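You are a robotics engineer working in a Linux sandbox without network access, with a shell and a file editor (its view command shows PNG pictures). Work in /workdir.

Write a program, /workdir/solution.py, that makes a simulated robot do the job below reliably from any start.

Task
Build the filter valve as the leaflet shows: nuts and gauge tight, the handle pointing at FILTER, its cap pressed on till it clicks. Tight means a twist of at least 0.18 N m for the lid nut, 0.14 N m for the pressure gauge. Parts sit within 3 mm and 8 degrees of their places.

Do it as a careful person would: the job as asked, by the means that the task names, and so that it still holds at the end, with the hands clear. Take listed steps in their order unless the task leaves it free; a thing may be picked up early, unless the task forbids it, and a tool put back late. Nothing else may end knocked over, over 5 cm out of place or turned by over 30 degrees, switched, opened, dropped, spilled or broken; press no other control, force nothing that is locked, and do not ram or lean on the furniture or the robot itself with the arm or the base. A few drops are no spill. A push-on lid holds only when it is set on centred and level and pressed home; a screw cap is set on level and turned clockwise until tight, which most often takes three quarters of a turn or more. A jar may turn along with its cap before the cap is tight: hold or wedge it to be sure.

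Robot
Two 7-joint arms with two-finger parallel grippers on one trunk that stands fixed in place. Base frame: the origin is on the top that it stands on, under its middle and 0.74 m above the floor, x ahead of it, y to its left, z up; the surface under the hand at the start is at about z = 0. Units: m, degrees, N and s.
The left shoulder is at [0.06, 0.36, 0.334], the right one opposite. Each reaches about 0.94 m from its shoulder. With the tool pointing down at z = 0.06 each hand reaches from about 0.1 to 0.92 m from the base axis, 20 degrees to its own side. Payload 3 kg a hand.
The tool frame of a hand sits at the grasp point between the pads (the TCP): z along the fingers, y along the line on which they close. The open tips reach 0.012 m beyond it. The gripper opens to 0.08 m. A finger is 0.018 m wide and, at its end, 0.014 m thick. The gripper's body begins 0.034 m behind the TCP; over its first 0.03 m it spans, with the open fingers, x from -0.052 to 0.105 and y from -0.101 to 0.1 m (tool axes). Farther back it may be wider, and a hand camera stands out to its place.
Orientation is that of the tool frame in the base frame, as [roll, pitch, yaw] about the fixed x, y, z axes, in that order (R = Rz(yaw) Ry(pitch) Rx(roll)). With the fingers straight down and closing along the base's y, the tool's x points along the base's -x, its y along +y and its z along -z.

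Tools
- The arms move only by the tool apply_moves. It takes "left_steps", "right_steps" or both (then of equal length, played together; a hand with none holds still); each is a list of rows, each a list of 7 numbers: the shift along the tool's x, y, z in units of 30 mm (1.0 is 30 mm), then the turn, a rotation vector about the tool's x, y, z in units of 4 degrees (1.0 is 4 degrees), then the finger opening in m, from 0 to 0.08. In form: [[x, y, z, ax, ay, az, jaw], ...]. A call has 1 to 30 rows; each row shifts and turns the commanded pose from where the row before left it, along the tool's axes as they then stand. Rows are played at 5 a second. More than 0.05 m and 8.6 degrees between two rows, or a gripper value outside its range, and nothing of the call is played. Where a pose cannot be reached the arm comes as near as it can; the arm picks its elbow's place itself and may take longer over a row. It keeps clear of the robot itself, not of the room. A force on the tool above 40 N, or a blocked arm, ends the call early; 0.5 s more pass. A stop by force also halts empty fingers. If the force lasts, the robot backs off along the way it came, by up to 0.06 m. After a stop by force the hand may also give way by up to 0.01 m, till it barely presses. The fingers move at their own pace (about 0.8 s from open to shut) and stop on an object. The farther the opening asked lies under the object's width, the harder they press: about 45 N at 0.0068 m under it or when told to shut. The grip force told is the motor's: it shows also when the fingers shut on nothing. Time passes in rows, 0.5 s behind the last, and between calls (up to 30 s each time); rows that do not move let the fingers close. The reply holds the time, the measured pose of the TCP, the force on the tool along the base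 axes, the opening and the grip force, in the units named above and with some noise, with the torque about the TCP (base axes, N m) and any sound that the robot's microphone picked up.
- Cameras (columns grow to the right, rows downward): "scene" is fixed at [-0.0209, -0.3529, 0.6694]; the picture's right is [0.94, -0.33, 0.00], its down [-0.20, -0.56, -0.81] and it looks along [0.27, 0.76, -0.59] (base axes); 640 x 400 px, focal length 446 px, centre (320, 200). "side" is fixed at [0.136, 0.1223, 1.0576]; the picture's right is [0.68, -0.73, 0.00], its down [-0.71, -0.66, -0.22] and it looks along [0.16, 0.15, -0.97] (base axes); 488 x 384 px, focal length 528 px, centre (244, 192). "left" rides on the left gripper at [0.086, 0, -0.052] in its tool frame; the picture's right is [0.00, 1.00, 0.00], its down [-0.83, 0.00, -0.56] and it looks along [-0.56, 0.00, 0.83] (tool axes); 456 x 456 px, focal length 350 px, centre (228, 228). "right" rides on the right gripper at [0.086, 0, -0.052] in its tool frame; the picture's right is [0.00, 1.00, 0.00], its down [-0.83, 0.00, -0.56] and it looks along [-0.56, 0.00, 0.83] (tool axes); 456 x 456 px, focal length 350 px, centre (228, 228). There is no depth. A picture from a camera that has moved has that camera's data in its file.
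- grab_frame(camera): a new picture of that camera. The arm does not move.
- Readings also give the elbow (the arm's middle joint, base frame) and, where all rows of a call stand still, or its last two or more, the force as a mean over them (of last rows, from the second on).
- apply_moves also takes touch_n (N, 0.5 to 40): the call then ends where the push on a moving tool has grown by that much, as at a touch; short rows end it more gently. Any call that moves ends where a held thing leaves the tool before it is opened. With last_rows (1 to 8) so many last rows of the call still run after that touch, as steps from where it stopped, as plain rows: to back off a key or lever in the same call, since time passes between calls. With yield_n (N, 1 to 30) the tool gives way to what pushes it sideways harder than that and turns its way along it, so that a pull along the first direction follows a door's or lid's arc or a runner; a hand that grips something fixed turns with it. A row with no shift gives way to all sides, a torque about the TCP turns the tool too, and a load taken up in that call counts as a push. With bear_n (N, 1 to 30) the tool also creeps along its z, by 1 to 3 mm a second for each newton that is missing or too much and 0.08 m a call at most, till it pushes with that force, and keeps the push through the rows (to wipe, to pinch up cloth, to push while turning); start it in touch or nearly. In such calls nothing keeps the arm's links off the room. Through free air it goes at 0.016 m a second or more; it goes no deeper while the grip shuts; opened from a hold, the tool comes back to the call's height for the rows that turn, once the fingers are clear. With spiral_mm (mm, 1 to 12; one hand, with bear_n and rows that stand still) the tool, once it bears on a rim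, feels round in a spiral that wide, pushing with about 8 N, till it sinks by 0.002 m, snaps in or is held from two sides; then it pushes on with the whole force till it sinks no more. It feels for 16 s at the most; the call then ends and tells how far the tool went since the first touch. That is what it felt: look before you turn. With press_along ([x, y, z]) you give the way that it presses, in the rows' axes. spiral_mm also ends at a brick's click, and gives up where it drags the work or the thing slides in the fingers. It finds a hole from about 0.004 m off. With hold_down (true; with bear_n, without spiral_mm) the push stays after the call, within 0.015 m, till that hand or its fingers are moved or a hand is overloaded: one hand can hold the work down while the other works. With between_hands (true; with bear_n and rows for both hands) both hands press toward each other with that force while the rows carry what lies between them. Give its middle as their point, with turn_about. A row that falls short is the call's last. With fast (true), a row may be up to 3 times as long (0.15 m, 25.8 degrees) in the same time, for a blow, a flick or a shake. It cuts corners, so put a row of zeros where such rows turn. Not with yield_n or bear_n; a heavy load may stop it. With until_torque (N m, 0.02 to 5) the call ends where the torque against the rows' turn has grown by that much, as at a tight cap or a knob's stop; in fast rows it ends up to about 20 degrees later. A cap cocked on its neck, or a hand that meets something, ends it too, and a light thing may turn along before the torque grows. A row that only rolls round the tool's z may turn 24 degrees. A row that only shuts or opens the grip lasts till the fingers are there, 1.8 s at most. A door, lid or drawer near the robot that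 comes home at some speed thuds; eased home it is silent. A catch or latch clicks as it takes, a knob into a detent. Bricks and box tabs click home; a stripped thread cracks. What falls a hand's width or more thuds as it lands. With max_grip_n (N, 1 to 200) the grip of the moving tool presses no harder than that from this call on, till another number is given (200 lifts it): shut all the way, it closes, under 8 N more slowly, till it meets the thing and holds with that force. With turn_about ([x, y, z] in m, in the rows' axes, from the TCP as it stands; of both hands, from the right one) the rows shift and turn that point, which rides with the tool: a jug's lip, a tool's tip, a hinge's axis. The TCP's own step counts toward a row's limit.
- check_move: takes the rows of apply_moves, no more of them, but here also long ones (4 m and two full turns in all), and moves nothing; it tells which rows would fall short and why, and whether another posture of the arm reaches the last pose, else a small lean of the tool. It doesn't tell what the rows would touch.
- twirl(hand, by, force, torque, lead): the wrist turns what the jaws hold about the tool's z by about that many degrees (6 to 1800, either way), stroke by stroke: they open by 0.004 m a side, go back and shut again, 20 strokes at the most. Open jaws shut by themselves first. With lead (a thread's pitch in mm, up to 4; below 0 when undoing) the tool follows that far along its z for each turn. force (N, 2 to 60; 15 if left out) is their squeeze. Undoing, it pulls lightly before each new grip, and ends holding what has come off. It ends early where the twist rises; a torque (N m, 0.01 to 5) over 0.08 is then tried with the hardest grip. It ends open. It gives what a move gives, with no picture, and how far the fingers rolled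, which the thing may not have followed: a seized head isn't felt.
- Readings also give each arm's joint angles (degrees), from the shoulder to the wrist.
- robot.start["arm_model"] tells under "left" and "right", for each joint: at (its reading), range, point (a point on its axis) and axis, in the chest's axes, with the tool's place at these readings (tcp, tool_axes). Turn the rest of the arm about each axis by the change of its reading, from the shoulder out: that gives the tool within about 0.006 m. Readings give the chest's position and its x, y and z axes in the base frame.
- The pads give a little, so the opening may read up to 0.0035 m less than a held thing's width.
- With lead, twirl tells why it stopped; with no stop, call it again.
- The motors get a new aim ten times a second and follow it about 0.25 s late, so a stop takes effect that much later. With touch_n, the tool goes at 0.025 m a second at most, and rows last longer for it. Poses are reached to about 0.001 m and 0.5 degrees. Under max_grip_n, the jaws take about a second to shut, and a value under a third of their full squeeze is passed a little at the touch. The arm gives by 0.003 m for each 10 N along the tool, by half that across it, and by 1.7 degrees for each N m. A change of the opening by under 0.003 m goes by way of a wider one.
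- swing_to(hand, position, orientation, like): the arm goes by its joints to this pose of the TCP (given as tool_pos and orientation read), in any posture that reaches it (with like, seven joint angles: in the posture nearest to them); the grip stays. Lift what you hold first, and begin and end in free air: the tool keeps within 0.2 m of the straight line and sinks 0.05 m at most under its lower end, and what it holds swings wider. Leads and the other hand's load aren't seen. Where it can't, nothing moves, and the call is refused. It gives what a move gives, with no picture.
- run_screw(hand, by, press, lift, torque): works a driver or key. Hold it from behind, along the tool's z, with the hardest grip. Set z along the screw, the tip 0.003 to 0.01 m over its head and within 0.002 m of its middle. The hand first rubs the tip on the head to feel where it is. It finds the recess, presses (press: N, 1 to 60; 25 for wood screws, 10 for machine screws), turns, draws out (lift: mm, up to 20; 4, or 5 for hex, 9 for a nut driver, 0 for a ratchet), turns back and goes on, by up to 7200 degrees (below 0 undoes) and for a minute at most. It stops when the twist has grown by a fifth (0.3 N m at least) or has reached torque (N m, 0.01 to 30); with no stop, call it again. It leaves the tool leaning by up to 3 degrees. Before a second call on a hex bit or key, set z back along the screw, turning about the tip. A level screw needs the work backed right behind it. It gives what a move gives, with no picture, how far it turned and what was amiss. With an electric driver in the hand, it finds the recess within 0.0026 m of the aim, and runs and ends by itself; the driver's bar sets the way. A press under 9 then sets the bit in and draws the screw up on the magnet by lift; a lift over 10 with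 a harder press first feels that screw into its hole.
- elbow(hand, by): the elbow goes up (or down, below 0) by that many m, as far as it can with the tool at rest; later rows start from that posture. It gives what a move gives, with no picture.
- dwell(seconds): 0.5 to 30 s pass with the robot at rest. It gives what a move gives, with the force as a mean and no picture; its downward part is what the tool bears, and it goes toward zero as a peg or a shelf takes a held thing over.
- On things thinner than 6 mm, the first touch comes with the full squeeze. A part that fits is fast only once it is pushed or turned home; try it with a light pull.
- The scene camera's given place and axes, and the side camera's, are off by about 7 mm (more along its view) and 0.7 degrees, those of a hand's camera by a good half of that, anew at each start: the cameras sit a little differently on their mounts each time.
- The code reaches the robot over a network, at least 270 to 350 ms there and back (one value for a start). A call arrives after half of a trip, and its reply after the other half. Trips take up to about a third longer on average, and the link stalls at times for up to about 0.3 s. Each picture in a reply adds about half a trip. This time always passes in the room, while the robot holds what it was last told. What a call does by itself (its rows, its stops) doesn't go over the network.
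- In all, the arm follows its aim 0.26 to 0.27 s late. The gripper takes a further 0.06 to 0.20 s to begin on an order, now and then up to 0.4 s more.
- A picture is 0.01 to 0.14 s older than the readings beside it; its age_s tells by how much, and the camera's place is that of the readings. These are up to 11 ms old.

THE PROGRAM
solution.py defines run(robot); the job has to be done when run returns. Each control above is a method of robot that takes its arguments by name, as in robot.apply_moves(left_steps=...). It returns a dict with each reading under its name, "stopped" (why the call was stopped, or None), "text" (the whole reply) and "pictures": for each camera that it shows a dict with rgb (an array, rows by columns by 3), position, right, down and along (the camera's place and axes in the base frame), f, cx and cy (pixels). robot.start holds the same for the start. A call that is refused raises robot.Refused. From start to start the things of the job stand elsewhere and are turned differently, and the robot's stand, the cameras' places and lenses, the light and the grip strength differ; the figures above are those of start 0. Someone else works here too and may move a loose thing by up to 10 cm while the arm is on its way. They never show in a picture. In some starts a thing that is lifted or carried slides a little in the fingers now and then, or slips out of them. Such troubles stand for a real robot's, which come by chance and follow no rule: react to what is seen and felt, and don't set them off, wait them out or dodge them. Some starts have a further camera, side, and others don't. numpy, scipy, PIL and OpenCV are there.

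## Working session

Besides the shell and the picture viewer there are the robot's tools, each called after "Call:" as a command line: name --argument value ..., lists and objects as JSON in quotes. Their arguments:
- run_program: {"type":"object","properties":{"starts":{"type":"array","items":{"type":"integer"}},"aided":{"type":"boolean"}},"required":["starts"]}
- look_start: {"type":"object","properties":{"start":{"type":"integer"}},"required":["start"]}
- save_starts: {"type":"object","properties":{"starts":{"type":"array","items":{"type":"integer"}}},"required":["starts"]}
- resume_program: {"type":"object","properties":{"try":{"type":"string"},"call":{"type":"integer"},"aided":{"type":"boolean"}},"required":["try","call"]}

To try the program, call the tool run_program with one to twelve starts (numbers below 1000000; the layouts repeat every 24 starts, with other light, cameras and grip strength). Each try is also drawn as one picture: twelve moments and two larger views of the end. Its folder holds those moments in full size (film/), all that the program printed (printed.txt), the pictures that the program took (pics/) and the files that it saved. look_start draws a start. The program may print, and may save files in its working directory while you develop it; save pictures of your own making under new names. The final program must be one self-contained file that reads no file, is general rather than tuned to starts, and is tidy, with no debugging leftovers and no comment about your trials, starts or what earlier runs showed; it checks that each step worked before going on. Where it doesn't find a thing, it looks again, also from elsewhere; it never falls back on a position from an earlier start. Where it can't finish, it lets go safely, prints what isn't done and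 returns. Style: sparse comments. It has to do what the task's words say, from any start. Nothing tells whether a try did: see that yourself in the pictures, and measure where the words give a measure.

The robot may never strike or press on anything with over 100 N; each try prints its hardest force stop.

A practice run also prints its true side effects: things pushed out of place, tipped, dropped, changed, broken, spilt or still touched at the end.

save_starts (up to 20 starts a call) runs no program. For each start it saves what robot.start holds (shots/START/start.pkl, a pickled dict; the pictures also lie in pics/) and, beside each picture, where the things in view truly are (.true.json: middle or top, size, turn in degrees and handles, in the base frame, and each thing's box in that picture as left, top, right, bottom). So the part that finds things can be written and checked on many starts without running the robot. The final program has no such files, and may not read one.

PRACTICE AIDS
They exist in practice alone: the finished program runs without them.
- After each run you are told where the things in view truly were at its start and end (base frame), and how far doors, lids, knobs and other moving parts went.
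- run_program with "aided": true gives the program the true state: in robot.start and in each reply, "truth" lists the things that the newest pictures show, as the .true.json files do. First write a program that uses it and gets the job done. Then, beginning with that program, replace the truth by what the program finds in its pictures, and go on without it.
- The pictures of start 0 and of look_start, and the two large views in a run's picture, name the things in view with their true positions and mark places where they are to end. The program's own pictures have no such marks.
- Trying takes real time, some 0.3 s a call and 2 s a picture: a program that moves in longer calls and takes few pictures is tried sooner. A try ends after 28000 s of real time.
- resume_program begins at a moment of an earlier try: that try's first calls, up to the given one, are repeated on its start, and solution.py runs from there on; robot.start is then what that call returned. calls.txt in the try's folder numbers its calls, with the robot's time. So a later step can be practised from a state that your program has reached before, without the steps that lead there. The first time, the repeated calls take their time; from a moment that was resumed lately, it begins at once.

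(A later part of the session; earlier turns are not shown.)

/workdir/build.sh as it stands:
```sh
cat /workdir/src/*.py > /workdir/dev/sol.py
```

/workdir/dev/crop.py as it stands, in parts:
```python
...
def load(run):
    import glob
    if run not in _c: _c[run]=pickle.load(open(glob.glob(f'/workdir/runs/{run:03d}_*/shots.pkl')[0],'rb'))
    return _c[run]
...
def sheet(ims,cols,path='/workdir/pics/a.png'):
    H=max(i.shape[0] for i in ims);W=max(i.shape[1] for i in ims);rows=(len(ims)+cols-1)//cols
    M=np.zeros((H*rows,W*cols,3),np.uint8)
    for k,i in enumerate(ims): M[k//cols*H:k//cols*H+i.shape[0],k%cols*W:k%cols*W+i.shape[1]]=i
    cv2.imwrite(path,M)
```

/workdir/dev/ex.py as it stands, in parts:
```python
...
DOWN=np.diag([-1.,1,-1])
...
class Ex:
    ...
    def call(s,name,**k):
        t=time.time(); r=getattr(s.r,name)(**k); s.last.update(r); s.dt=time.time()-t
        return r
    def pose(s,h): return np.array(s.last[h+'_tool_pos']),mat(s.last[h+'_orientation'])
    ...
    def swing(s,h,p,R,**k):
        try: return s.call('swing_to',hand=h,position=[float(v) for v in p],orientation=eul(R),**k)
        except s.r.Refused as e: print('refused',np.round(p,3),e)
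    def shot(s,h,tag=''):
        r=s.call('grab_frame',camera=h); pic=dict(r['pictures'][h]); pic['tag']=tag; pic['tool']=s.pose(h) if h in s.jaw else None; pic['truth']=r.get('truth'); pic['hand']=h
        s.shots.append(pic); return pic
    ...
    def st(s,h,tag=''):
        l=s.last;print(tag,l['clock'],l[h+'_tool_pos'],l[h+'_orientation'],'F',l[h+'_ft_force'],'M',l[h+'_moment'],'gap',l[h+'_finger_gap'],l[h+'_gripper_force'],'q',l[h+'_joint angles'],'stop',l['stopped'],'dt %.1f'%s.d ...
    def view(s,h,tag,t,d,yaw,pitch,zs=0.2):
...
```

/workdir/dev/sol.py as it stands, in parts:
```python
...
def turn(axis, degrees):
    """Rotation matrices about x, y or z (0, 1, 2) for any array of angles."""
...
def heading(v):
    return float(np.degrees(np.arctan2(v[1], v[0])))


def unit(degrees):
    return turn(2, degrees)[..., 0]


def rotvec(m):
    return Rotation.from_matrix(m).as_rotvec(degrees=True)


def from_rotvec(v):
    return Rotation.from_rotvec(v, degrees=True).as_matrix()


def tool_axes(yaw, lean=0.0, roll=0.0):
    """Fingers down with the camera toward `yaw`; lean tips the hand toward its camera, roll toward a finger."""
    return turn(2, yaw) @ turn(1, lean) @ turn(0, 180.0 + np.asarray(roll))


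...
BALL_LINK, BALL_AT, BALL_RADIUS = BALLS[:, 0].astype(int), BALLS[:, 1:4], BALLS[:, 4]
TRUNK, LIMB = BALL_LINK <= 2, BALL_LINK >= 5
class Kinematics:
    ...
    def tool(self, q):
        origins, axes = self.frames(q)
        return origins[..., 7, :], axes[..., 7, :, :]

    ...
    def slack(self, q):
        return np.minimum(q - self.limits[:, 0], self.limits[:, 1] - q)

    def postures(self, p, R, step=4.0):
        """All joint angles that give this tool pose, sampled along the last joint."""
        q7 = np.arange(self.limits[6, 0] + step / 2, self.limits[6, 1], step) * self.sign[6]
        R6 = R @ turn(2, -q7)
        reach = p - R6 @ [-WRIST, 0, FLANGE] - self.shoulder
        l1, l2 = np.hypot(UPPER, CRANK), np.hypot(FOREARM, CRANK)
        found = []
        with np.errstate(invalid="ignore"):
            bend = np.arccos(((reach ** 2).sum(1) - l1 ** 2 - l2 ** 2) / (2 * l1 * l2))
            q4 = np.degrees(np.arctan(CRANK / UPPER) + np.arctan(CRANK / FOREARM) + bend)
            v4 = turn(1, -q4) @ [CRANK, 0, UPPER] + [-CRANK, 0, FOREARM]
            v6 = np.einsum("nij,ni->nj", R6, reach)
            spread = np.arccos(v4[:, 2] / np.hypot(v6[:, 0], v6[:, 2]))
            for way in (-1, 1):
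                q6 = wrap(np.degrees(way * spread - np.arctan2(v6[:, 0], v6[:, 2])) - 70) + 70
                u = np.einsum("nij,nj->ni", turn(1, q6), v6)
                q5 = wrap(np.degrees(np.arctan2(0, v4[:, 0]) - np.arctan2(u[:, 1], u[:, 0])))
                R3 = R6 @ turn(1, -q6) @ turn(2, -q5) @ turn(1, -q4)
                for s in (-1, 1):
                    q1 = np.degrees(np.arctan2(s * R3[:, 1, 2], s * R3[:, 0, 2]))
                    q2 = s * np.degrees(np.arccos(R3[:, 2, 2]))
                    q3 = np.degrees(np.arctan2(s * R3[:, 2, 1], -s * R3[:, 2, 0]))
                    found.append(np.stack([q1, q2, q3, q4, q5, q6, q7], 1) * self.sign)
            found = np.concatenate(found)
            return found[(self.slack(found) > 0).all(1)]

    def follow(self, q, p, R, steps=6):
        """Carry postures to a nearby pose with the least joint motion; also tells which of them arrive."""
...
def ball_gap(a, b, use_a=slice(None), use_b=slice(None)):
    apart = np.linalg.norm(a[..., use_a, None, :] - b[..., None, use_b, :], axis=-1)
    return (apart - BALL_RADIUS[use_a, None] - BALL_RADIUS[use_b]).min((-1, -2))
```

Call:
run_program --starts '[18]' --aided true

```text
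start 18: the program ran to its end; ended at 48 s after 28 calls; force stops 0; side effects: none; picture: runs/007_start18/film.png
truly, at the start (base frame, m): filter valve body middle [0.371, 0.57, 0.041], turned -90.0 degrees; spider gasket middle [0.192, 0.297, 0.009], turned 6.0 degrees; valve rotor middle [0.236, 0.134, 0.05], turned 9.0 degrees; spring seat middle [0.282, 0.762, 0.004], turned -165.0 degrees; spring seat middle [0.52, 0.673, 0.004], turned 22.0 degrees; valve spring middle [0.254, 0.441, 0.01], turned 72.0 degrees; valve lid middle [0.429, 0.167, 0.028], turned -79.0 degrees; thrust collar middle [0.194, 0.505, 0.004], turned 108.0 degrees; valve handle middle [0.496, 0.352, 0.009], turned 178.0 degrees; lid nut middle [0.314, 0.401, 0.008], turned -59.0 degrees; lid nut middle [0.404, 0.294, 0.008], turned -92.0 degrees; lid nut middle [0.352, 0.353, 0.008], turned -95.0 degrees; lid nut middle [0.4, 0.435, 0.008], turned -87.0 degrees; stem cap middle [0.155, 0.7, 0.006], turned 67.0 degrees; pressure gauge middle [0.374, 0.752, 0.015], turned 145.0 degrees; carton of backwash hose middle [0.655, -0.05, 0.04], turned -92.0 degrees
truly, at the end (base frame, m): filter valve body middle [0.371, 0.57, 0.041], turned -90.0 degrees; spider gasket middle [0.192, 0.297, 0.009], turned 6.0 degrees; valve rotor middle [0.236, 0.134, 0.05], turned 9.0 degrees; spring seat middle [0.282, 0.762, 0.004], turned -165.0 degrees; spring seat middle [0.52, 0.673, 0.004], turned 22.0 degrees; valve spring middle [0.254, 0.441, 0.01], turned 72.0 degrees; valve lid middle [0.429, 0.167, 0.028], turned -79.0 degrees; thrust collar middle [0.194, 0.505, 0.004], turned 108.0 degrees; valve handle middle [0.496, 0.352, 0.009], turned 178.0 degrees;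 lid nut middle [0.314, 0.401, 0.008], turned -59.0 degrees; lid nut middle [0.404, 0.294, 0.008], turned -92.0 degrees; lid nut middle [0.352, 0.353, 0.008], turned -95.0 degrees; lid nut middle [0.4, 0.435, 0.008], turned -87.0 degrees; stem cap middle [0.155, 0.7, 0.006], turned 67.0 degrees; pressure gauge middle [0.374, 0.752, 0.015], turned 145.0 degrees; filter valve leaflet middle [0.651, 0.382, 0.133], turned -86.0 degrees
```

```bash
cd /workdir; d=$(ls -d runs/* | tail -1); cat $d/log.txt | cut -c1-200 | tr -s ' '
```

```text
like [-78.9 -81.6 61.4 148.1 61.2 97.3 -51. ]
sw 5.7 [0.4202, 0.3596, 0.3001] [179.8, 0.0, -180.0] [-75.7 -76.3 61.2 148.6 58.3 92.3 -48.5] fk-err [ 0.2 0.2 -0.3] 1.0
dw 7.5 [0.4202, 0.36, 0.3002] [179.9, 0.0, 179.9] [-75.7 -76.2 61.1 148.6 58.3 92.3 -48.6] fk-err [ 0.3 -0.1 0.1] 1.2
down 8.9 [0.4195, 0.3619, 0.2108] [180.0, -0.1, 179.9] [-74.8 -76.3 74.7 154.6 70.3 84.1 -50.3] fk-err [ 0. -0.3 -0.3] 0.5
 pred [[-76.5 -83.1 75.2 154.2 73.7 90.1 -51.7]]
zero 9.9 [0.4193, 0.3618, 0.2112] [179.9, 0.0, 179.9] [-74.7 -76.4 74.6 154.7 70.3 84. -50.3] fk-err [ 0.1 0.3 -0. ] 0.4
dw 11.8 [0.4193, 0.3618, 0.2112] [179.9, 0.0, 179.9] [-74.7 -76.4 74.6 154.7 70.3 84. -50.3] fk-err [ 0.1 0.3 -0. ] 0.6
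up 13.2 [0.421, 0.3613, 0.3025] [179.9, 0.1, 179.9] [-76. -76.2 60.8 148.4 58.1 92.4 -48.8] fk-err [-0.1 0.3 0.3] 1.0
like [ 17.8 -33. -17.3 154.3 -11. 58. 9. ]
sw 16.8 [0.4201, 0.3602, 0.3] [179.9, 0.0, -180.0] [ 17.3 -32.9 -16.9 154.3 -10.8 57.9 8.8] fk-err [0. 0.1 0. ] 1.3
dw 18.6 [0.42, 0.3602, 0.3001] [180.0, 0.1, -180.0] [ 17.3 -33. -16.9 154.3 -10.8 57.9 8.8] fk-err [0.2 0.1 0.5] 0.9
down 20.1 [0.4215, 0.3616, 0.2105] [-180.0, 0.0, -179.9] [ 17.3 -22.1 -19.2 160.8 -10.9 40.7 7.8] fk-err [ 0.3 -0.2 0.4] 0.5
 pred [[ 18.3 -22.4 -20.1 161.1 -11.6 40.6 8.5]]
zero 21.1 [0.4214, 0.3615, 0.2108] [-180.0, 0.1, -179.9] [ 17.2 -22.2 -19.2 160.9 -11. 40.7 7.8] fk-err [-0.1 0.5 -0. ] 0.3
dw 22.9 [0.4214, 0.3615, 0.2107] [-180.0, 0.1, -180.0] [ 17.3 -22.2 -19.2 160.9 -11. 40.7 7.8] fk-err [-0.1 -0.1 0.1] 0.5
up 24.4 [0.42, 0.3587, 0.3] [-180.0, 0.1, -180.0] [ 16.5 -32.8 -15.9 154.4 -10.1 57.7 8.5] fk-err [ 0.1 -0.1 -0.1] 0.9
like [ 66.3 -62. -57.9 150.3 -49.4 79.9 41. ]
sw 26.7 [0.4199, 0.3597, 0.2994] [180.0, 0.0, 179.9] [ 63.1 -58. -56.2 150.8 -46.4 76.6 38.3] fk-err [-0.2 0.2 0.1] 0.8
dw 28.5 [0.4198, 0.3599, 0.2996] [180.0, 0.0, 179.9] [ 63. -57.9 -56.2 150.8 -46.4 76.5 38.3] fk-err [ 0.1 0.5 -0.3] 0.5
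down 30.0 [0.4191, 0.3607, 0.2097] [180.0, -0.1, 179.9] [ 65.4 -52.6 -69.7 156.7 -56.4 63.4 40.7] fk-err [0.3 0.6 0.3] 0.9
 pred [[ 68.2 -58. -71.6 156.1 -60.3 67.9 43.7]]
zero 31.0 [0.4191, 0.3607, 0.2099] [180.0, 0.0, 179.9] [ 65.4 -52.6 -69.6 156.8 -56.5 63.3 40.8] fk-err [ 0.1 -0.3 0.2] 0.4
dw 32.8 [0.4191, 0.3607, 0.2099] [180.0, 0.0, 179.9] [ 65.4 -52.6 -69.6 156.8 -56.5 63.3 40.8] fk-err [ 0.1 -0.3 0.2] 0.5
up 34.2 [0.4194, 0.3601, 0.3006] [180.0, 0.1, 179.9] [ 62.8 -58. -55.9 150.8 -46.3 76.6 38.2] fk-err [0.2 0.5 0.3] 0.5
.3mm 35.2 [0.4196, 0.36, 0.3003] [180.0, 0.0, 179.9] [ 62.9 -57.9 -56. 150.7 -46.2 76.6 38.2] fk-err [0.3 0.5 0.4] 0.8
.3mm 36.3 [0.4196, 0.36, 0.3003] [180.0, 0.0, 179.9] [ 62.9 -57.9 -56. 150.7 -46.2 76.6 38.2] fk-err [0.3 0.5 0.4] 0.4
.3mm 37.3 [0.4195, 0.36, 0.3003] [180.0, 0.0, 179.9] [ 62.9 -57.9 -56. 150.7 -46.2 76.6 38.2] fk-err [0.4 0.5 0.4] 0.4
shut 40.4 [0.4005, 0.36, 0.3003] [180.0, 0.0, 179.9] [ 56.9 -57.2 -51.6 154.1 -43. 75.1 36. ] fk-err [-0.1 0.5 -0.4] 0.6
clock: 40.4 left_tool_pos: [0.4005, 0.36, 0.3003] left_orientation: [180.0, 0.0, 179.9] left_ft_force: [-0.5, -0.8, 0.6] left_mean force: [0.06, -0.05, 0.15] left_moment: [0.02, -0.01, 0.02] left_fing
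low 42.6 [0.4485, 0.3605, 0.0285] [180.0, -0.1, 179.8] [ 106.6 -41.2 -122. 147.9 -79.3 34.7 53.8] fk-err [-0.3 0.1 0.1] 1.2
touch 44.9 [0.4492, 0.3604, 0.0122] [180.0, 0.0, 179.9] [ 109.1 -43.7 -125.2 146.3 -83. 34.7 56.2] fk-err [0.2 0.3 0.4] 0.8
stopped in row 8 (left hand): the force on the tool changed by as much as was asked; the commanded pose now lies on the row's line, as far along as the tool got [-0.9, 1.3, 1.1]
dw 46.7 [0.4492, 0.3603, 0.0122] [180.0, 0.0, 179.9] [ 109.1 -43.7 -125.2 146.3 -83. 34.7 56.2] fk-err [0.2 0.4 0.4] 0.6
[0.2, -0.5, -0.5]
up30 47.8 [0.4493, 0.3605, 0.0427] [180.0, 0.0, 179.8] [ 103.9 -39.6 -118.6 148.9 -76.3 35.2 51.9] fk-err [0.2 0.5 0.1] 0.8
```

```bash
cd /workdir
cat > solution.py <<'E'
import sys; sys.path.insert(0,'/workdir/dev')
from ex import *
import sol
def run(robot):
    sys.stdout=open('log.txt','w')
    e=Ex(robot); h='left'; K=sol.Kinematics(robot.start,h)
    e.swing('right',[0.3,-0.6,0.4],DOWN)
    def rows(*r,**k): e.call('apply_moves',left_steps=[[*map(float,R.T@np.array(x)/30),0,0,0,.08] for x in r],**k)
    def err(g): return (e.pose(h)[0]-g)*1e3
    def show(g): return ' '.join('%.1f'%v for v in err(g))+' |'
    for p,yaw in[([.38,.62,.28],20),([.3,.2,.28],120),([.44,.4,.28],200)]:
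        p=np.array(p); R=sol.tool_axes(yaw); Q=K.postures(p,R); q=Q[np.argmax(K.slack(Q).min(1)-.1*abs(Q[:,2]))]; print(q.round())
        for mode in('plain','slow','feedback','dither','swing','pulse'):
            e.swing(h,p,R,like=list(map(float,q))); g=p-[0,0,.06]; o=mode+' sw '+show(p)
            if mode=='slow': rows(*[[0,0,-6]]*9,*[[0,0,-1]]*6)
            else: rows([0,0,-30],[0,0,-30])
            o+=show(g)
            if mode in('plain','slow'):
                for i in range(4): rows([0,0,-2]); g=g-[0,0,.002]; o+=show(g)
            if mode=='feedback':
                for i in range(6): d=err(g); rows([-d[0],-d[1],-2]); g=g-[0,0,.002]; o+=show(g)
            if mode=='pulse':
                for i in range(5): d=err(g); rows([-d[0],-d[1],5],[0,0,-2.5],[0,0,-2.5]);  o+=show(g)
            if mode=='dither':
                for rep in range(2):
                    P=[np.zeros(3)]+[a*np.array([np.cos(k*2.2),np.sin(k*2.2),(-1)**k*.7]) for k,a in enumerate(np.linspace(4,0,14))]
                    rows(*np.diff(P,axis=0)); o+=show(g)
                for i in range(2): rows([0,0,-2]); g=g-[0,0,.002]; o+=show(g)
            if mode=='swing':
                for i in range(4): e.swing(h,g,R); o+=show(g); g=g-[0,0,.002]
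            print(o)
    sys.stdout.flush()
E
```

```text
(no output)
```

Call:
run_program --starts '[18]' --aided true

```text
start 18: the program ran to its end; ended at 172 s after 118 calls; force stops 0; side effects: none; picture: runs/008_start18/film.png
truly, at the start (base frame, m): filter valve body middle [0.371, 0.57, 0.041], turned -90.0 degrees; spider gasket middle [0.192, 0.297, 0.009], turned 6.0 degrees; valve rotor middle [0.236, 0.134, 0.05], turned 9.0 degrees; spring seat middle [0.282, 0.762, 0.004], turned -165.0 degrees; spring seat middle [0.52, 0.673, 0.004], turned 22.0 degrees; valve spring middle [0.254, 0.441, 0.01], turned 72.0 degrees; valve lid middle [0.429, 0.167, 0.028], turned -79.0 degrees; thrust collar middle [0.194, 0.505, 0.004], turned 108.0 degrees; valve handle middle [0.496, 0.352, 0.009], turned 178.0 degrees; lid nut middle [0.314, 0.401, 0.008], turned -59.0 degrees; lid nut middle [0.404, 0.294, 0.008], turned -92.0 degrees; lid nut middle [0.352, 0.353, 0.008], turned -95.0 degrees; lid nut middle [0.4, 0.435, 0.008], turned -87.0 degrees; stem cap middle [0.155, 0.7, 0.006], turned 67.0 degrees; pressure gauge middle [0.374, 0.752, 0.015], turned 145.0 degrees; carton of backwash hose middle [0.655, -0.05, 0.04], turned -92.0 degrees
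truly, at the end (base frame, m): filter valve body middle [0.371, 0.57, 0.041], turned -90.0 degrees; spider gasket middle [0.192, 0.297, 0.009], turned 6.0 degrees; valve rotor middle [0.236, 0.134, 0.05], turned 9.0 degrees; spring seat middle [0.282, 0.762, 0.004], turned -165.0 degrees; spring seat middle [0.52, 0.673, 0.004], turned 22.0 degrees; valve spring middle [0.254, 0.441, 0.01], turned 72.0 degrees; valve lid middle [0.429, 0.167, 0.028], turned -79.0 degrees; thrust collar middle [0.194, 0.505, 0.004], turned 108.0 degrees; valve handle middle [0.496, 0.352, 0.009], turned 178.0 degrees; lid nut middle [0.314, 0.401, 0.008], turned -59.0 degrees; lid nut middle [0.404, 0.294, 0.008], turned -92.0 degrees; lid nut middle [0.352, 0.353, 0.008], turned -95.0 degrees; lid nut middle [0.4, 0.435, 0.008], turned -87.0 degrees; stem cap middle [0.155, 0.7, 0.006], turned 67.0 degrees; pressure gauge middle [0.374, 0.752, 0.015], turned 145.0 degrees; filter valve leaflet middle [0.651, 0.382, 0.133], turned -86.0 degrees
```

```bash
cd /workdir; d=$(ls -d runs/* | tail -1); cat $d/log.txt | cut -c1-200 | tr -s ' '
```

```text
[ 40. -64. -68. 143. -58. 81. -155.]
plain sw -0.1 -0.1 0.1 |-0.6 0.8 1.4 |-0.7 -0.1 0.7 |0.0 0.0 0.7 |-0.2 0.1 0.7 |-0.2 0.3 -0.0 |
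slow sw -0.1 0.5 0.4 |0.1 -0.6 0.5 |0.2 -0.4 0.6 |0.2 -0.8 0.4 |0.3 -0.7 0.3 |-0.6 -0.1 0.5 |
feedback sw -0.3 -0.2 0.3 |0.0 -0.2 1.6 |0.3 -0.1 1.5 |0.0 -0.4 1.2 |0.1 -0.2 0.6 |-0.1 0.2 -0.0 |0.4 0.9 0.1 |-1.1 -0.3 0.4 |
dither sw -0.2 0.2 0.5 |-0.4 0.6 0.1 |0.4 -0.3 -0.0 |-0.2 -0.1 0.4 |-0.3 0.3 0.8 |0.0 0.2 0.4 |
swing sw -0.2 -0.2 0.3 |-1.5 -0.3 -1.2 |0.1 0.3 0.1 |0.0 0.1 -0.1 |0.3 -0.2 -0.2 |0.2 -0.3 0.3 |
pulse sw 0.4 0.4 0.1 |-0.1 -0.2 0.4 |0.5 0.8 -0.4 |-0.3 -0.3 0.3 |-0.4 -0.2 -0.1 |0.6 0.4 0.4 |0.2 0.5 0.2 |
[-30. -83. 56. 161. 56. 93. -75.]
plain sw 0.1 0.1 0.2 |-0.6 -0.1 -0.3 |-1.1 -0.6 -1.1 |-0.9 -0.6 -0.4 |-0.2 0.3 -0.2 |-0.7 -0.5 -0.3 |
slow sw -0.1 0.3 0.5 |-0.3 -0.7 -0.2 |-0.4 -0.5 -0.4 |-0.3 -0.6 -0.2 |-0.2 -0.5 -0.4 |-0.5 -0.4 -0.0 |
feedback sw 0.2 -0.3 -0.1 |0.5 1.9 -2.0 |0.0 -0.5 -0.8 |-0.6 -1.2 -1.0 |-0.2 -0.3 -1.0 |-0.1 -0.2 -0.0 |0.3 0.3 -0.3 |-0.4 -0.6 0.1 |
dither sw -0.8 -0.3 0.2 |-0.2 -0.1 0.3 |0.2 0.5 -0.3 |-0.4 0.0 -0.6 |-0.1 0.1 -0.0 |-0.2 -0.3 -0.4 |
swing sw 0.0 -0.2 -0.4 |0.3 1.3 0.3 |0.1 -0.1 -0.2 |0.5 0.6 0.2 |-0.4 -0.4 0.2 |0.0 -0.2 0.1 |
pulse sw 0.2 -0.6 -0.3 |1.3 0.1 -0.3 |-1.3 0.3 -0.3 |0.1 -0.3 -0.3 |0.0 0.4 -0.1 |0.3 0.1 0.2 |-0.7 -0.4 -0.1 |
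[ -8. -25. 2. 153. 1. 53. 13.]
plain sw 0.6 -0.1 0.0 |-0.1 0.5 1.0 |-0.6 -0.6 0.3 |-0.5 -0.4 0.2 |0.0 0.4 0.1 |-0.1 0.5 0.3 |
slow sw 0.1 -0.2 0.6 |0.0 -0.1 0.1 |0.1 0.0 -0.3 |0.3 -0.1 -0.7 |0.2 -0.1 0.5 |0.5 -0.1 -0.2 |
feedback sw -0.2 0.0 -0.4 |0.4 0.0 0.3 |0.3 -0.3 0.4 |-0.6 0.4 0.5 |-0.5 -1.0 0.4 |0.1 0.6 0.1 |0.2 0.8 -0.3 |-0.4 -0.4 -0.4 |
dither sw 0.1 -0.1 -0.6 |1.0 -0.3 -0.5 |0.5 0.0 -0.1 |-0.5 -0.2 -0.0 |-0.3 -0.3 -0.4 |-0.4 -0.3 -0.2 |
swing sw 0.1 -0.1 -0.4 |0.5 -0.3 -0.1 |0.4 -0.3 -0.3 |0.4 -0.3 0.5 |0.4 -0.2 -0.2 |0.4 -0.2 -0.3 |
pulse sw 0.1 -0.2 -0.7 |0.5 -0.4 0.6 |0.6 0.7 0.8 |-1.1 0.2 0.1 |-0.3 -0.3 0.1 |1.0 0.4 0.5 |-0.1 -0.5 -0.0 |
```

```bash
cd /workdir
cat > src/20_parts.py <<'E'
# ---------------------------------------------------------------- the parts

class Shape:
    """A part in its own frame (given in mm): upright cylinders, and the circles and lines that show as edges."""

    def __init__(self, solids, rims=(), lines=(), sides=()):
        self.solids = np.array(solids, float).reshape(-1, 5) / 1000
        self.sides = np.array(sides, float).reshape(-1, 5) / 1000
        points, tangents = [], []
        for x, y, r, z in rims:
            angles = np.linspace(0, 360, int(np.clip(4 * r, 20, 110)), endpoint=False)
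            points.append([x, y, z] + r * unit(angles))
            tangents.append(unit(angles + 90))
        for x0, y0, x1, y1, z in lines:
            run = np.array([x1 - x0, y1 - y0, 0.0])
            share = np.linspace(0.1, 0.9, max(3, int(np.linalg.norm(run) / 2)))
            points.append([x0, y0, z] + share[:, None] * run)
            tangents.append(np.tile(run / np.linalg.norm(run), (len(share), 1)))
        self.points, self.tangents = np.vstack(points) / 1000, np.vstack(tangents)
        self.radius = (np.hypot(*self.solids[:, :2].T) + self.solids[:, 2]).max()
        self.height = self.solids[:, 4].max()

    def edges(self, eye):
        """Edge points and their directions as seen from `eye`, with the cylinders' outlines."""
        points, tangents = [self.points], [self.tangents]
        for x, y, r, z0, z1 in self.sides:
            toward = eye[:2] - [x, y]
            far = np.linalg.norm(toward)
            if far > 2 * r:
                heights = np.arange(z0 + 0.001, z1, 0.0015)[:, None] * [0, 0, 1]
                for way in (-1, 1):
                    points.append([x, y, 0] + r * unit(heading(toward) + way * np.degrees(np.arccos(r / far))) + heights)
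                    tangents.append(np.tile([0.0, 0, 1], (len(heights), 1)))
        return np.vstack(points), np.vstack(tangents)


def outline(corners, z):
    return [(*a, *b, z) for a, b in zip(corners, corners[1:] + corners[:1])]


def mirrored(half):
    return half + [(-x, y) for x, y in reversed(half) if x]


def ring(r, hole, h):
    return Shape([(0, 0, r, 0, h)], [(0, 0, r, 0.3), (0, 0, r - 0.2, h - 0.2), (0, 0, hole, h - 0.3)])


def spokes():
    for angle in range(90, 450, 72):
        out, across = unit(angle)[:2], unit(angle + 90)[:2]
        for way in (-2.6, 2.6):
            yield (*(13 * out + way * across), *(46 * out + way * across), 5)


# The gauge post, the lid's FILTER mark and the handle's tip all lie toward -y.
STUDS = [(59.25, -41.47), (-59.25, -41.47), (-46.47, 55.39), (46.47, 55.39)]
POST = (0, -102.4)
PORTS = [(x * s, y * s) for x, y in ((1, 0), (-1, 0), (0, 1)) for s in (72,)]
BODY_SOLIDS = ([(0, 0, 60, 0, 66), (*POST, 10.8, 25, 61.5), (*POST, 4.5, 0, 68.5), (0, -80, 10, 25, 46)]
               + [(*s, 12.4, 54, 66) for s in STUDS] + [(*s, 4, 0, 82) for s in STUDS]
               + [(*p, 24, 0, 48) for p in PORTS])
BODY_RIMS = ([(0, 0, 59.9, 66.1), (0, 0, 55.1, 66.1), (*POST, 10.8, 61.5), (*POST, 3.9, 68.5)]
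             + [(*s, 12.36, 66) for s in STUDS] + [(*s, 3.2, 82) for s in STUDS])
HANDLE_HEAD = mirrored([(0, -31), (15, -13), (15, 9), (9, 24)])

SHAPES = {
    "body": Shape(BODY_SOLIDS, BODY_RIMS),
    "gasket": Shape([(0, 0, 53.3, 0, 5), (0, 0, 11, 0, 17)],
                    [(0, 0, 53.1, 5), (0, 0, 47.1, 5), (0, 0, 10.9, 17), (0, 0, 4.2, 17)], spokes()),
    "rotor": Shape([(0, 0, 51.3, 0, 8.5), (0, 0, 16.5, 0, 23), (0, 0, 7.5, 0, 94), (0, 0, 2.5, 0, 100.5)],
                   [(0, 0, 51.2, 8.5)], sides=[(0, 0, 7.5, 30, 76)]),
    "seat": ring(17.3, 8.4, 8),
    "collar": ring(21.3, 8.2, 8),
    "spring": Shape([(0, 0, 14.7, 0, 19)], [(0, 0, 14.6, 1.5), (0, 0, 14.6, 17), (0, 0, 11.8, 17)],
                    sides=[(0, 0, 14.6, 1, 18)]),
    "lid": Shape([(0, 0, 60.7, 0, 14), (0, 0, 24.5, 0, 56)] + [(*s, 12.4, 6, 14) for s in STUDS],
                 [(0, 0, 60.6, 14), (0, 0, 24.4, 56), (0, 0, 8.4, 56)]
                 + [(*s, r, 14) for s in STUDS for r in (12.4, 4.55)]),
    "nut": Shape([(0, 0, 12.4, 0, 16)], [(0, 0, 12.2, 16), (0, 0, 4.3, 16), (0, 0, 6.2, 16)]),
    "gauge": Shape([(0, 0, 21, 11, 30), (0, 0, 12, 0, 11)], [(0, 0, 19.4, 30.2)], sides=[(0, 0, 21, 12, 28)]),
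    "handle": Shape([(0, 0, 16, 0, 18), (0, -18, 11, 0, 18)] + [(0, y, 10, 0, 18) for y in range(20, 81, 12)],
                    lines=outline(HANDLE_HEAD, 18)[:3] + outline(HANDLE_HEAD, 18)[4:]
                    + outline(mirrored([(5.7, -7.7), (5.7, 7.7)]), 18) + [(x, 25, x, 80, 18) for x in (-9, 9)]),
    "cap": Shape([(0, 0, 12.3, 0, 11.5)], [(0, 0, 12.3, 0.3), (0, 0, 11.7, 11.4)], sides=[(0, 0, 12.3, 0, 10)]),
}


class Part:
    def __init__(self, kind, xy, yaw=0.0):
        self.kind, self.shape = kind, SHAPES[kind]
        self.p, self.R = np.array([xy[0], xy[1], 0.0]), turn(2, yaw)

    @property
    def yaw(self):
        return heading(self.R[:, 0])

    def at(self, x=0.0, y=0.0, z=0.0):
        """The place of a point given in the part's own mm."""
        return self.p + self.R @ [x, y, z] / 1000

    def cylinders(self):
        s = self.shape.solids
        return np.c_[self.p[:2] + s[:, :2] @ self.R[:2, :2].T, s[:, 2], s[:, 3:] + self.p[2]]


E
cat > src/30_vision.py <<'E'
# ---------------------------------------------------------------- measuring in pictures

CAMERA_AT = np.array([0.0866, 0.0, -0.0524])
CAMERA_ALONG = np.array([-0.562, 0.0, 0.827])


class Shot:
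    """A picture of the hand camera; `mount` is the shared correction of its given place (mm, degrees)."""

    def __init__(self, picture, mount, gap):
        self.rgb, self.mount, self.gap = np.asarray(picture["rgb"]), mount, gap
        self.image = cv2.GaussianBlur((self.rgb / 255.0).astype(np.float32) ** 0.7, (0, 0), 0.7)
        self.f, self.centre = picture["f"], np.array([picture["cx"], picture["cy"]]) - 0.5
        u, _, vt = np.linalg.svd(np.array([picture["right"], picture["down"], picture["along"]], float).T)
        self.given = np.array(picture["position"], float), u @ vt
        right = np.array([0.0, 1.0, 0.0])
        axes = self.given[1] @ np.array([right, np.cross(CAMERA_ALONG, right), CAMERA_ALONG])
        self.tool = self.given[0] - axes @ CAMERA_AT, axes

    def camera(self):
        eye, axes = self.given
        return eye + axes @ self.mount[:3] / 1000, axes @ from_rotvec(self.mount[3:])

    def project(self, points):
        eye, axes = self.camera()
        seen = (points - eye) @ axes
        return seen[..., :2] / np.maximum(seen[..., 2:], 1e-3) * self.f + self.centre

    def on_level(self, pixels, z):
        eye, axes = self.camera()
        xy = (np.asarray(pixels, float) - self.centre) / self.f
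        rays = np.concatenate([xy, np.ones(xy.shape[:-1] + (1,))], -1) @ axes.T
        return eye + rays * ((z - eye[2]) / np.minimum(rays[..., 2], -1e-3))[..., None]

    def sample(self, pixels, image=None):
        pixels = np.asarray(pixels, np.float32)
        return cv2.remap(self.image if image is None else image, pixels[..., 0], pixels[..., 1],
                         cv2.INTER_LINEAR, borderMode=cv2.BORDER_REPLICATE)

    def shows(self, points, others=()):
        """Which points lie in the picture and behind neither a finger nor one of the other parts."""
        pixels = self.project(points)
        clear = ((pixels > 5) & (pixels < np.array(self.rgb.shape[1::-1]) - 6)).all(-1)
        eye = self.camera()[0]
        origin, axes = self.tool
        start, run = (eye - origin) @ axes, (points - eye) @ axes + 1e-12
        for side in (-1, 1):
            for half, inner, outer, back, front in ((0.0105, -0.0005, 0.017, -0.013, 0.0135),
                                                    (0.0125, 0.003, 0.032, -0.05, -0.008)):
                corners = np.array([[-half, side * (self.gap / 2 + inner), back],
                                    [half, side * (self.gap / 2 + outer), front]])
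                cuts = (corners[:, None] - start) / run
                clear &= cuts.min(0).max(-1) > np.minimum(cuts.max(0).min(-1), 1.0)
        for other in others:
            clear &= ~hidden((points - other.p) @ other.R, (eye - other.p) @ other.R, other.shape.solids, 0.002)
        return clear


def hidden(points, eye, solids, grow):
    """Whether the line of sight to each point passes through an upright cylinder."""
    run = (eye - points)[:, None]
    off = points[:, None, :2] - solids[:, :2]
    a, b = (run[..., :2] ** 2).sum(-1) + 1e-12, (off * run[..., :2]).sum(-1)
    root = b * b - a * ((off ** 2).sum(-1) - (solids[:, 2] + grow) ** 2)
    half = np.sqrt(np.maximum(root, 0))
    low, high = [(z - points[:, None, 2]) / run[..., 2] for z in (solids[:, 3] - grow, solids[:, 4] + grow)]
    enter = np.maximum(np.maximum((-b - half) / a, np.minimum(low, high)), 0)
    return ((root > 0) & (enter < np.minimum((-b + half) / a, np.maximum(low, high)))).any(1)


def visible_edges(shot, part, others=()):
    """The part's edge points in view (own frame), their pixels and the edges' normals in the picture."""
    eye = (shot.camera()[0] - part.p) @ part.R
    points, tangents = part.shape.edges(eye)
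    keep = ~hidden(points, eye, part.shape.solids, -0.0007) & shot.shows(part.p + points @ part.R.T, others)
    points, tangents = points[keep], tangents[keep]
    pixels = shot.project(part.p + points @ part.R.T)
    along = shot.project(part.p + (points + 1e-4 * tangents) @ part.R.T) - pixels
    return points, pixels, along[:, ::-1] * [1, -1] / (np.linalg.norm(along, axis=1, keepdims=True) + 1e-12)


def find_edges(shot, pixels, normals, reach):
    """Offset and strength of the likeliest edge within `reach` pixels along each normal."""
    steps = np.arange(-reach - 1, reach + 1.01, 0.25)
    profile = shot.sample(pixels[:, None] + normals[:, None] * steps[:, None])
    slope = np.linalg.norm(profile[:, 4:] - profile[:, :-4], axis=2)
    slope = ndimage.gaussian_filter1d(slope, 1.0, axis=1, mode="nearest")
    steps = steps[3:-3]
    before, middle, after = slope[:, :-2], slope[:, 1:-1], slope[:, 2:]
    peaks = np.where((middle >= after) & (middle > before), middle, 0)
    best = np.arange(len(pixels)), np.argmax(peaks * np.exp(-0.5 * (steps / reach) ** 2), 1)
    bend = np.minimum(before[best] - 2 * middle[best] + after[best], -1e-9)
    return steps[best[1]] + np.clip(0.125 * (before[best] - after[best]) / bend, -0.25, 0.25), peaks[best]


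def search(shot, part, span, turns=(0.0,), others=(), directions=None, step=0.001):
    """Shift (within `span`) and turn the part to where its edges best match the picture."""
    directions = np.eye(3)[:2] if directions is None else np.asarray(directions)
    ticks = np.arange(-span, span + 1e-9, step)
    shifts = np.stack(np.meshgrid(ticks, ticks), -1).reshape(-1, 2) @ directions
    p, R = part.p, part.R
    soft = cv2.GaussianBlur(shot.image, (0, 0), max(0.5, 0.4 * step * shot.f / np.linalg.norm(shot.given[0] - p)))
    best = (-1.0, p, R)
    for angle in turns:
        part.R = R @ turn(2, angle)
        points, _, normals = visible_edges(shot, part, others)
        if len(points) < 12:
            continue
        thin = slice(None, None, 1 + len(points) // 260)
        pixels = shot.project(p + shifts[:, None] + points[thin] @ part.R.T)
        across = np.linalg.norm(shot.sample(pixels + normals[thin], soft) - shot.sample(pixels - normals[thin], soft), axis=2)
        tangents = normals[thin, ::-1] * [1, -1]
        along = np.linalg.norm(shot.sample(pixels + tangents, soft) - shot.sample(pixels - tangents, soft), axis=2)
        score = np.sqrt(np.clip(across - 1.5 * along, 0, 0.25)).mean(1)
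        if score.max() > best[0]:
            best = (score.max(), p + shifts[score.argmax()], part.R)
    _, part.p, part.R = best
    return best[0]


def fit(shots, part, free, others=(), reaches=(3, 2, 1.5, 1.2), frame=None, calibrate=False):
    """Refine the part's pose on its edges. `free` lists shifts (0-2) and turns (3-5) along `frame`'s axes.

    Returns the share of edge points that lie on an edge in the pictures."""
    frame = np.eye(3) if frame is None else frame
    free, mount = list(free), shots[0].mount
    p, R, first_mount = part.p, part.R, mount.copy()

    def place(x):
        change = np.zeros(6)
        change[free] = x[:len(free)]
        part.p, part.R = p + frame @ change[:3] / 1000, from_rotvec(frame @ change[3:]) @ R
        if calibrate:
            mount[:] = first_mount + x[len(free):]

    def misses(x):
        place(x)
        return np.concatenate([((shot.project(part.p + points @ part.R.T) - goals) * normals).sum(1)
                               for shot, points, goals, normals in marks])

    x = np.zeros(len(free) + 6 * calibrate)
    for reach in reaches:
        marks, strengths = [], []
        for shot in shots:
            points, pixels, normals = visible_edges(shot, part, others)
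            if len(points):
                offsets, strength = find_edges(shot, pixels, normals, reach)
                marks.append((shot, points, pixels + normals * offsets[:, None], normals))
                strengths.append(strength)
        if sum(map(len, strengths)) < 12:
            return 0.0
        trust = np.clip((np.concatenate(strengths) - 0.012) / 0.035, 0, 1)
        miss = misses(x)
        J = np.stack([(misses(x + 0.01 * e) - miss) / 0.01 for e in np.eye(len(x))], 1)
        move = np.zeros(len(x))
        for _ in range(5):
            weight = trust / (1 + ((miss + J @ move) / (reach / 3)) ** 2)
            move = -np.linalg.solve(J.T @ (weight[:, None] * J) + 0.05 * np.eye(len(x)), J.T @ (weight * miss))
        x += move
        miss = misses(x)
    return float(np.mean((abs(miss) < 0.9) * trust))


E
cat > src/40_arm.py <<'E'
# ---------------------------------------------------------------- room and motion

def box_points(x, y, z, spacing=0.011):
    """Points on the sides and the front face of a box in the tool frame."""
    grid = np.meshgrid(*[np.linspace(a, b, int(np.ceil(abs(b - a) / s)) + 1)
                         for (a, b), s in zip((x, y, z), (spacing, spacing, 2 * spacing))])
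    points = np.stack(grid, -1).reshape(-1, 3)
    return points[np.isin(points[:, 0], x) | np.isin(points[:, 1], y) | (points[:, 2] == max(z))]


PALM = np.vstack([box_points((-0.031, 0.031), (-0.101, 0.101), (-0.078, -0.034)),
                  box_points((-0.052, -0.04), (-0.019, 0.019), (-0.08, -0.04)),
                  box_points((0.072, 0.107), (-0.015, 0.015), (-0.07, -0.036))])


def finger_points(gap):
    tip = box_points((-0.009, 0.009), (gap / 2, gap / 2 + 0.014), (-0.008, 0.012), 0.009)
    shank = box_points((-0.011, 0.011), (gap / 2 + 0.01, gap / 2 + 0.026), (-0.034, -0.02))
    one = np.vstack([tip, shank])
    return np.vstack([one, one * [1, -1, 1]])


class Room:
    """What the arm has to keep clear of: the parts, and a height map of everything else on the table."""

    CELL = 0.008
    LOW, HIGH = np.array([-0.2, -0.6, 0.0]), np.array([0.88, 1.1, 0.4])

    def __init__(self):
        self.parts, self.extra, self.field = [], np.zeros((0, 5)), None
        ticks = [np.arange(a, b, self.CELL) for a, b in zip(self.LOW, self.HIGH)]
        self.grid = np.stack(np.meshgrid(*ticks[:2], [0.0], indexing="ij"), -1)[:, :, 0]
        self.levels = ticks[2]

    def set_heights(self, heights):
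        solid = (heights[..., None] > 0) & (self.levels <= heights[..., None])
        self.field = ((ndimage.distance_transform_edt(~solid) - ndimage.distance_transform_edt(solid))
                      * self.CELL - self.CELL / 2).astype(np.float32)

    def clearance(self, points, skip=()):
        """Distance of each point from the nearest obstacle other than the table, up to 0.15 m."""
        flat = points.reshape(-1, 3).astype(np.float32)
        gap = np.full(len(flat), 0.15, np.float32)
        if self.field is not None:
            cells = (flat - self.LOW).T / self.CELL
            above = np.maximum(flat[:, 2] - self.HIGH[2], 0)
            gap = np.minimum(gap, ndimage.map_coordinates(self.field, cells, order=1, mode="nearest") + above)
        low, high = flat.min(0) - 0.15, flat.max(0) + 0.15
        for x, y, r, _, top in np.vstack([self.extra] + [p.cylinders() for p in self.parts if p not in skip]).tolist():
            if low[0] < x < high[0] and low[1] < y < high[1] and top > low[2]:
                out, up = np.hypot(flat[:, 0] - x, flat[:, 1] - y) - r, flat[:, 2] - top
                gap = np.minimum(gap, np.where((out > 0) & (up > 0), np.hypot(out, up), np.maximum(out, up)))
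        return gap.reshape(points.shape[:-1])


class Trouble(Exception):
    """A step did not work as it should."""


class Arm:
    def __init__(self, robot, hand, state, room):
        self.robot, self.hand, self.state, self.room = robot, hand, state, room
        self.kin = Kinematics(robot.start, hand)
        self.aim, self.jaw = self.pose, 0.08
        self.mount = np.zeros(6)
        self.other = None
        self.load = np.zeros((0, 3))
        self.dice = np.random.default_rng(0)

    def read(self, name):
        return np.array(self.state[f"{self.hand}_{name}"], float)

    @property
    def pose(self):
        return self.read("tool_pos"), Rotation.from_euler("xyz", self.read("orientation"), degrees=True).as_matrix()

    @property
    def q(self):
        return self.read("joint angles")

    @property
    def gap(self):
        return float(self.read("finger_gap"))

    def call(self, control, **arguments):
        reply = getattr(self.robot, control)(**arguments)
        self.state.update(reply)
        return reply

    def shot(self):
        picture = self.robot.grab_frame(camera=self.hand)["pictures"][self.hand]
        return Shot(picture, self.mount, self.gap)

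    def rows(self, stops):
        """Rows through the given (place, axes, opening) stops, from the commanded pose on."""
        rows, (p0, R0) = [], self.aim
        for p, R, jaw in stops:
            rows.append([*(R0.T @ (p - p0) / 0.03).tolist(), *(rotvec(R0.T @ R) / 4).tolist(), float(jaw)])
            p0, R0 = p, R
        return {f"{self.hand}_steps": rows}

    def play(self, stops, **guards):
        """Play the stops; returns why the call was stopped, if it was."""
        for first in range(0, len(stops), 30):
            batch, start = stops[first:first + 30], self.aim
            stopped = self.call("apply_moves", **self.rows(batch), **guards)["stopped"]
            self.aim, self.jaw = batch[-1][:2], batch[-1][2]
            if stopped or guards.keys() & {"bear_n", "yield_n"}:
                self.aim = self.pose
                if np.linalg.norm(rotvec(start[1].T @ batch[-1][1])) < 0.1 and "yield_n" not in guards:
                    self.aim = self.aim[0], start[1]
            if stopped:
                return stopped
        return None

    def path(self, p, R=None, step=0.02, jaw=None, ease=True, start=None):
        """Stops along a straight line that slow down toward its end."""
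        p0, R0 = start or self.aim
        p, R = np.asarray(p, float), R0 if R is None else R
        twist = rotvec(R0.T @ R)
        count = max(np.linalg.norm(p - p0) / step, np.linalg.norm(twist) / 7, 1)
        if ease and np.linalg.norm(p - p0) > 0.004:
            shares = np.sin(np.linspace(0, np.pi / 2, int(np.ceil(1.6 * count)) + 3)[1:])
        else:
            shares = np.linspace(0, 1, int(np.ceil(count - 1e-6)) + 1)[1:]
        return [(p0 + s * (p - p0), R0 @ from_rotvec(s * twist), self.jaw if jaw is None else jaw) for s in shares]

    def line(self, p, R=None, step=0.02, jaw=None, ease=True, **guards):
        return self.play(self.path(p, R, step, jaw, ease), **guards)

    def grip(self, jaw, force=200):
        return self.play([(*self.aim, jaw)] * 2, max_grip_n=force)

    def can_follow(self, *poses):
        reply = self.robot.check_move(**self.rows([(p, R, self.jaw) for p, R in poses]))
        return "fall short" not in reply["text"]

    def gaps(self, q, hand=True):
        """Clearance of postures from the robot itself and from the room."""
        balls = self.kin.balls(q)
        own = np.minimum(ball_gap(balls, balls, LIMB, TRUNK),
                         ball_gap(balls, self.other.kin.balls(self.other.q), ~TRUNK))
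        links = (BALL_LINK > 2) & ((BALL_LINK < 7) | (BALL_AT[:, 2] < -0.11))
        points, radii = balls[..., links, :], BALL_RADIUS[links]
        if hand:
            p, R = self.kin.tool(q)
            carried = np.vstack([PALM[::5], finger_points(self.jaw)[::4], self.load])
            points = np.concatenate([points, p[..., None, :] + carried @ np.swapaxes(R, -1, -2)], -2)
            radii = np.r_[radii, np.zeros(len(carried))]
        return own, (np.minimum(self.room.clearance(points), points[..., 2]) - radii).min(-1)

    def route(self, goal):
        """Postures to swing through on the way to `goal`, clear of the room and with the hand about upright."""
        start = self.q
        own, room = self.gaps(np.array([start, goal]))

        def clear(a, b):
            q = np.linspace(a, b, int(abs(b - a).max() / 3) + 3)
            p, R = self.kin.tool(q)
            own_gap, room_gap = self.gaps(q)
            need = 0.045
            for end, gap in zip((start, goal), room):
                away = np.linalg.norm(p - self.kin.tool(end)[0], axis=1)
                need = np.minimum(need, min(gap - 0.004, 0.8 * gap) + 0.25 * away)
            return (own_gap > min(own.min() - 0.003, 0.02)).all() and (room_gap > need).all() and R[:, 2, 2].max() < -0.45

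        if clear(start, goal):
            return [goal]
        lifted = [[end] + [q[0] for q, arrived in (self.kin.follow([end], p + [0, 0, rise], R) for rise in (0.08, 0.16))
                           if arrived[0] and self.kin.slack(q).min() > 3 and clear(end, q[0])]
                  for end in (start, goal) for p, R in [self.kin.tool(end)]]
        for a, b in zip(lifted[0][1:] + lifted[0][-1:], lifted[1][1:] + lifted[1][-1:]):
            if clear(a, b):
                return [a, b, goal]
        a, b = lifted[0][-1], lifted[1][-1]
        vias = (a + b) / 2 + self.dice.normal(size=(4000, 7)) * np.geomspace(8, 50, 4000)[:, None] * [1, 1, 1, 1, 1, 1, 0.2]
        p, R = self.kin.tool(vias)
        vias = vias[(self.kin.slack(vias).min(1) > 5) & (p[:, 2] > 0.2) & (R[:, 2, 2] < -0.6)]
        for via in vias[np.argsort(np.linalg.norm(vias - a, axis=1) + np.linalg.norm(vias - b, axis=1))][:150]:
            if clear(a, via) and clear(via, b):
                return [a, via, b, goal]
        return None

    def travel(self, goal):
        """Swing to a posture in short legs, so that the arm keeps to the checked route."""
        route = self.route(goal)
        if route is None:
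            return False
        here = self.q
        for there in route:
            legs = int(np.ceil(abs(there - here)[:6].max() / 60 - 0.01))
            for q in np.linspace(here, there, max(legs, there is goal) + 1)[1:]:
                p, R = self.kin.tool(q)
                try:
                    reply = self.call("swing_to", hand=self.hand, position=p.tolist(), like=q.tolist(),
                                      orientation=Rotation.from_matrix(R).as_euler("xyz", degrees=True).tolist())
                except self.robot.Refused:
                    return False
                self.aim = self.pose if reply["stopped"] else (p, R)
                if reply["stopped"]:
                    raise Trouble("the arm was stopped on its way")
            here = there
        return True

    def plans(self, options, back, opening, skip=(), twist=0.0, floor=0.0008):
        """Rank ways to reach one of the (place, axes, cost) options from `back` m behind it."""
        places, axes, costs = map(np.array, zip(*options))
        hand = np.vstack([PALM, finger_points(opening)])
        wanted = np.r_[np.full(len(PALM), 0.016), np.full(len(hand) - len(PALM), 0.008)]
        spare = np.full(len(options), 1.0)
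        for angle in {-twist, 0.0, twist}:
            for behind in {0.0, back / 2}:
                points = places[:, None] + (hand - [0, 0, behind]) @ (axes @ turn(2, angle)).transpose(0, 2, 1)
                share = self.room.clearance(points, skip) / wanted
                spare = np.minimum(spare, np.where(points[..., 2] < floor, -9, share).min(1))
        costs = costs + 3 * (1 - spare) ** 2 + 4 * (spare < 0.25)
        found, tried, start = [], 0, self.q
        for k in np.argsort(costs):
            if spare[k] < 0.05:
                continue
            if tried >= 24 or (found and costs[k] > min(f[0] for f in found) + 0.5 and tried >= 6):
                break
            low = self.kin.postures(places[k], axes[k])
            low = low[(self.kin.slack(low) > np.r_[np.full(6, 3), twist + 8]).all(1)]
            if not len(low):
                continue
            high, arrived = self.kin.follow(low, places[k] - back * axes[k][:, 2], axes[k])
            both = np.array([low, high])
            own, room = (gap.min(0) for gap in self.gaps(both, hand=False))
            slack = (self.kin.slack(both) - np.r_[np.zeros(6), twist]).min((0, 2))
            good = arrived & (slack > 3) & (own > 0.004) & (room > 0.01)
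            cost = (costs[k] + 1.5 * np.clip(1 - slack / 20, 0, 1) ** 2 + 1.5 * np.clip(1 - own / 0.04, 0, 1) ** 2
                    + 2 * np.clip(1 - room / 0.06, 0, 1) ** 2 + np.linalg.norm(high - low, axis=1) / 80
                    + np.linalg.norm((high - start) * [1, 1, 1, 1, 1, 1, 0.4], axis=1) / 500
                    + (abs(high[:, 1]) / 110) ** 4)
            chosen = []
            for i in np.flatnonzero(good)[np.argsort(cost[good])]:
                if len(chosen) < 3 and all(abs(high[i] - high[j]).max() > 40 for j in chosen):
                    chosen.append(i)
                    found.append((cost[i], k, high[i]))
            tried += bool(chosen)
        return sorted(found, key=lambda f: f[0])

    def approach(self, options, back, opening, **limits):
        """Go to `back` m behind the best option that the arm can reach; returns that option's place and axes."""
        for _, k, posture in self.plans(options, back, opening, **limits)[:12]:
            p, R, _ = options[k]
            if self.travel(posture):
                self.aim = (p - back * R[:, 2], R)
                twist = limits.get("twist", 0.0)
                ends = [(p, R @ turn(2, angle)) for angle in ((0, -twist, 0, twist) if twist else (0,))]
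                if not back or self.can_follow(*ends):
                    return p, R
        raise Trouble("no way for the arm to get there")


E
sh build.sh; cd dev; cat > t4.py <<'E'
from sol import *; from crop import *; from truth import layout
A=load(4);S=load(6); c6=np.array([0.36, 1.89, 2.62, 0.17, 0.07, 0.26]); c4=np.array([1.13,-1.76,-6.49,.23,-.45,.45])
def over(shot,parts,r=None,size=440,others=()):
    sc=3;im=cv2.resize((255*(shot.rgb[:,:,::-1]/255.)**.8).astype(np.uint8),None,fx=sc,fy=sc,interpolation=cv2.INTER_CUBIC)
    for part in parts:
        _,px,_=visible_edges(shot,part,[o for o in others if o is not part])
        for u in px: cv2.circle(im,tuple(np.round(((u+.5)*sc-.5)*16).astype(int)),16,(255,0,255),-1,cv2.LINE_AA,4)
    if r is None: return cv2.resize(im,(size,size),interpolation=cv2.INTER_AREA)
    u=shot.project(parts[0].at(0,0,parts[0].shape.height*500))*sc
    return cv2.resize(cv2.getRectSubPix(im,(2*sc*r,2*sc*r),tuple(u)),(size,size),interpolation=cv2.INTER_AREA)
if __name__=='__main__':
    ims=[]
    for kind,pic,c,xy,yaw,r in [('handle',S[21],c6,(.525,.504),168,180),('handle',S[22],c6,(.525,.504),168,180),('spring',A[13],c4,(.331,.008),0,60),('spring',A[14],c4,(.331,.008),0,60),('gasket',S[14],c6,(.282,.43),-174,135),('rotor',S[17],c6,(.255,.183),174,150),('nut',A[10],c4,(.352,.297),0,50),('cap',A[8],c4,(.269,.615),0,50)]:
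        sh=Shot(pic,c,.08); p=Part(kind,xy,yaw); s=search(sh,p,.01); q=fit([sh],p,[0,1,5] if kind in('handle','gasket') else [0,1]); print(kind,(p.p*1e3).round(1),round(p.yaw,1),round(s,3),round(q,2))
        ims.append(over(sh,[p],r))
    sheet(ims,4)
E
python3 t4.py
```

```text
handle [524.6 501.6   0. ] 168.5 0.353 0.63
handle [524.  497.8   0. ] 167.9 0.321 0.58
spring [333.4   7.1   0. ] 0.0 0.26 0.66
spring [333.8   6.4   0. ] 0.0 0.261 0.62
gasket [282.2 430.    0. ] -173.4 0.401 0.94
rotor [255.5 183.1   0. ] 174.0 0.436 0.92
nut [352.5 297.1   0. ] 0.0 0.278 0.67
cap [269.7 615.7   0. ] 0.0 0.322 0.83
```

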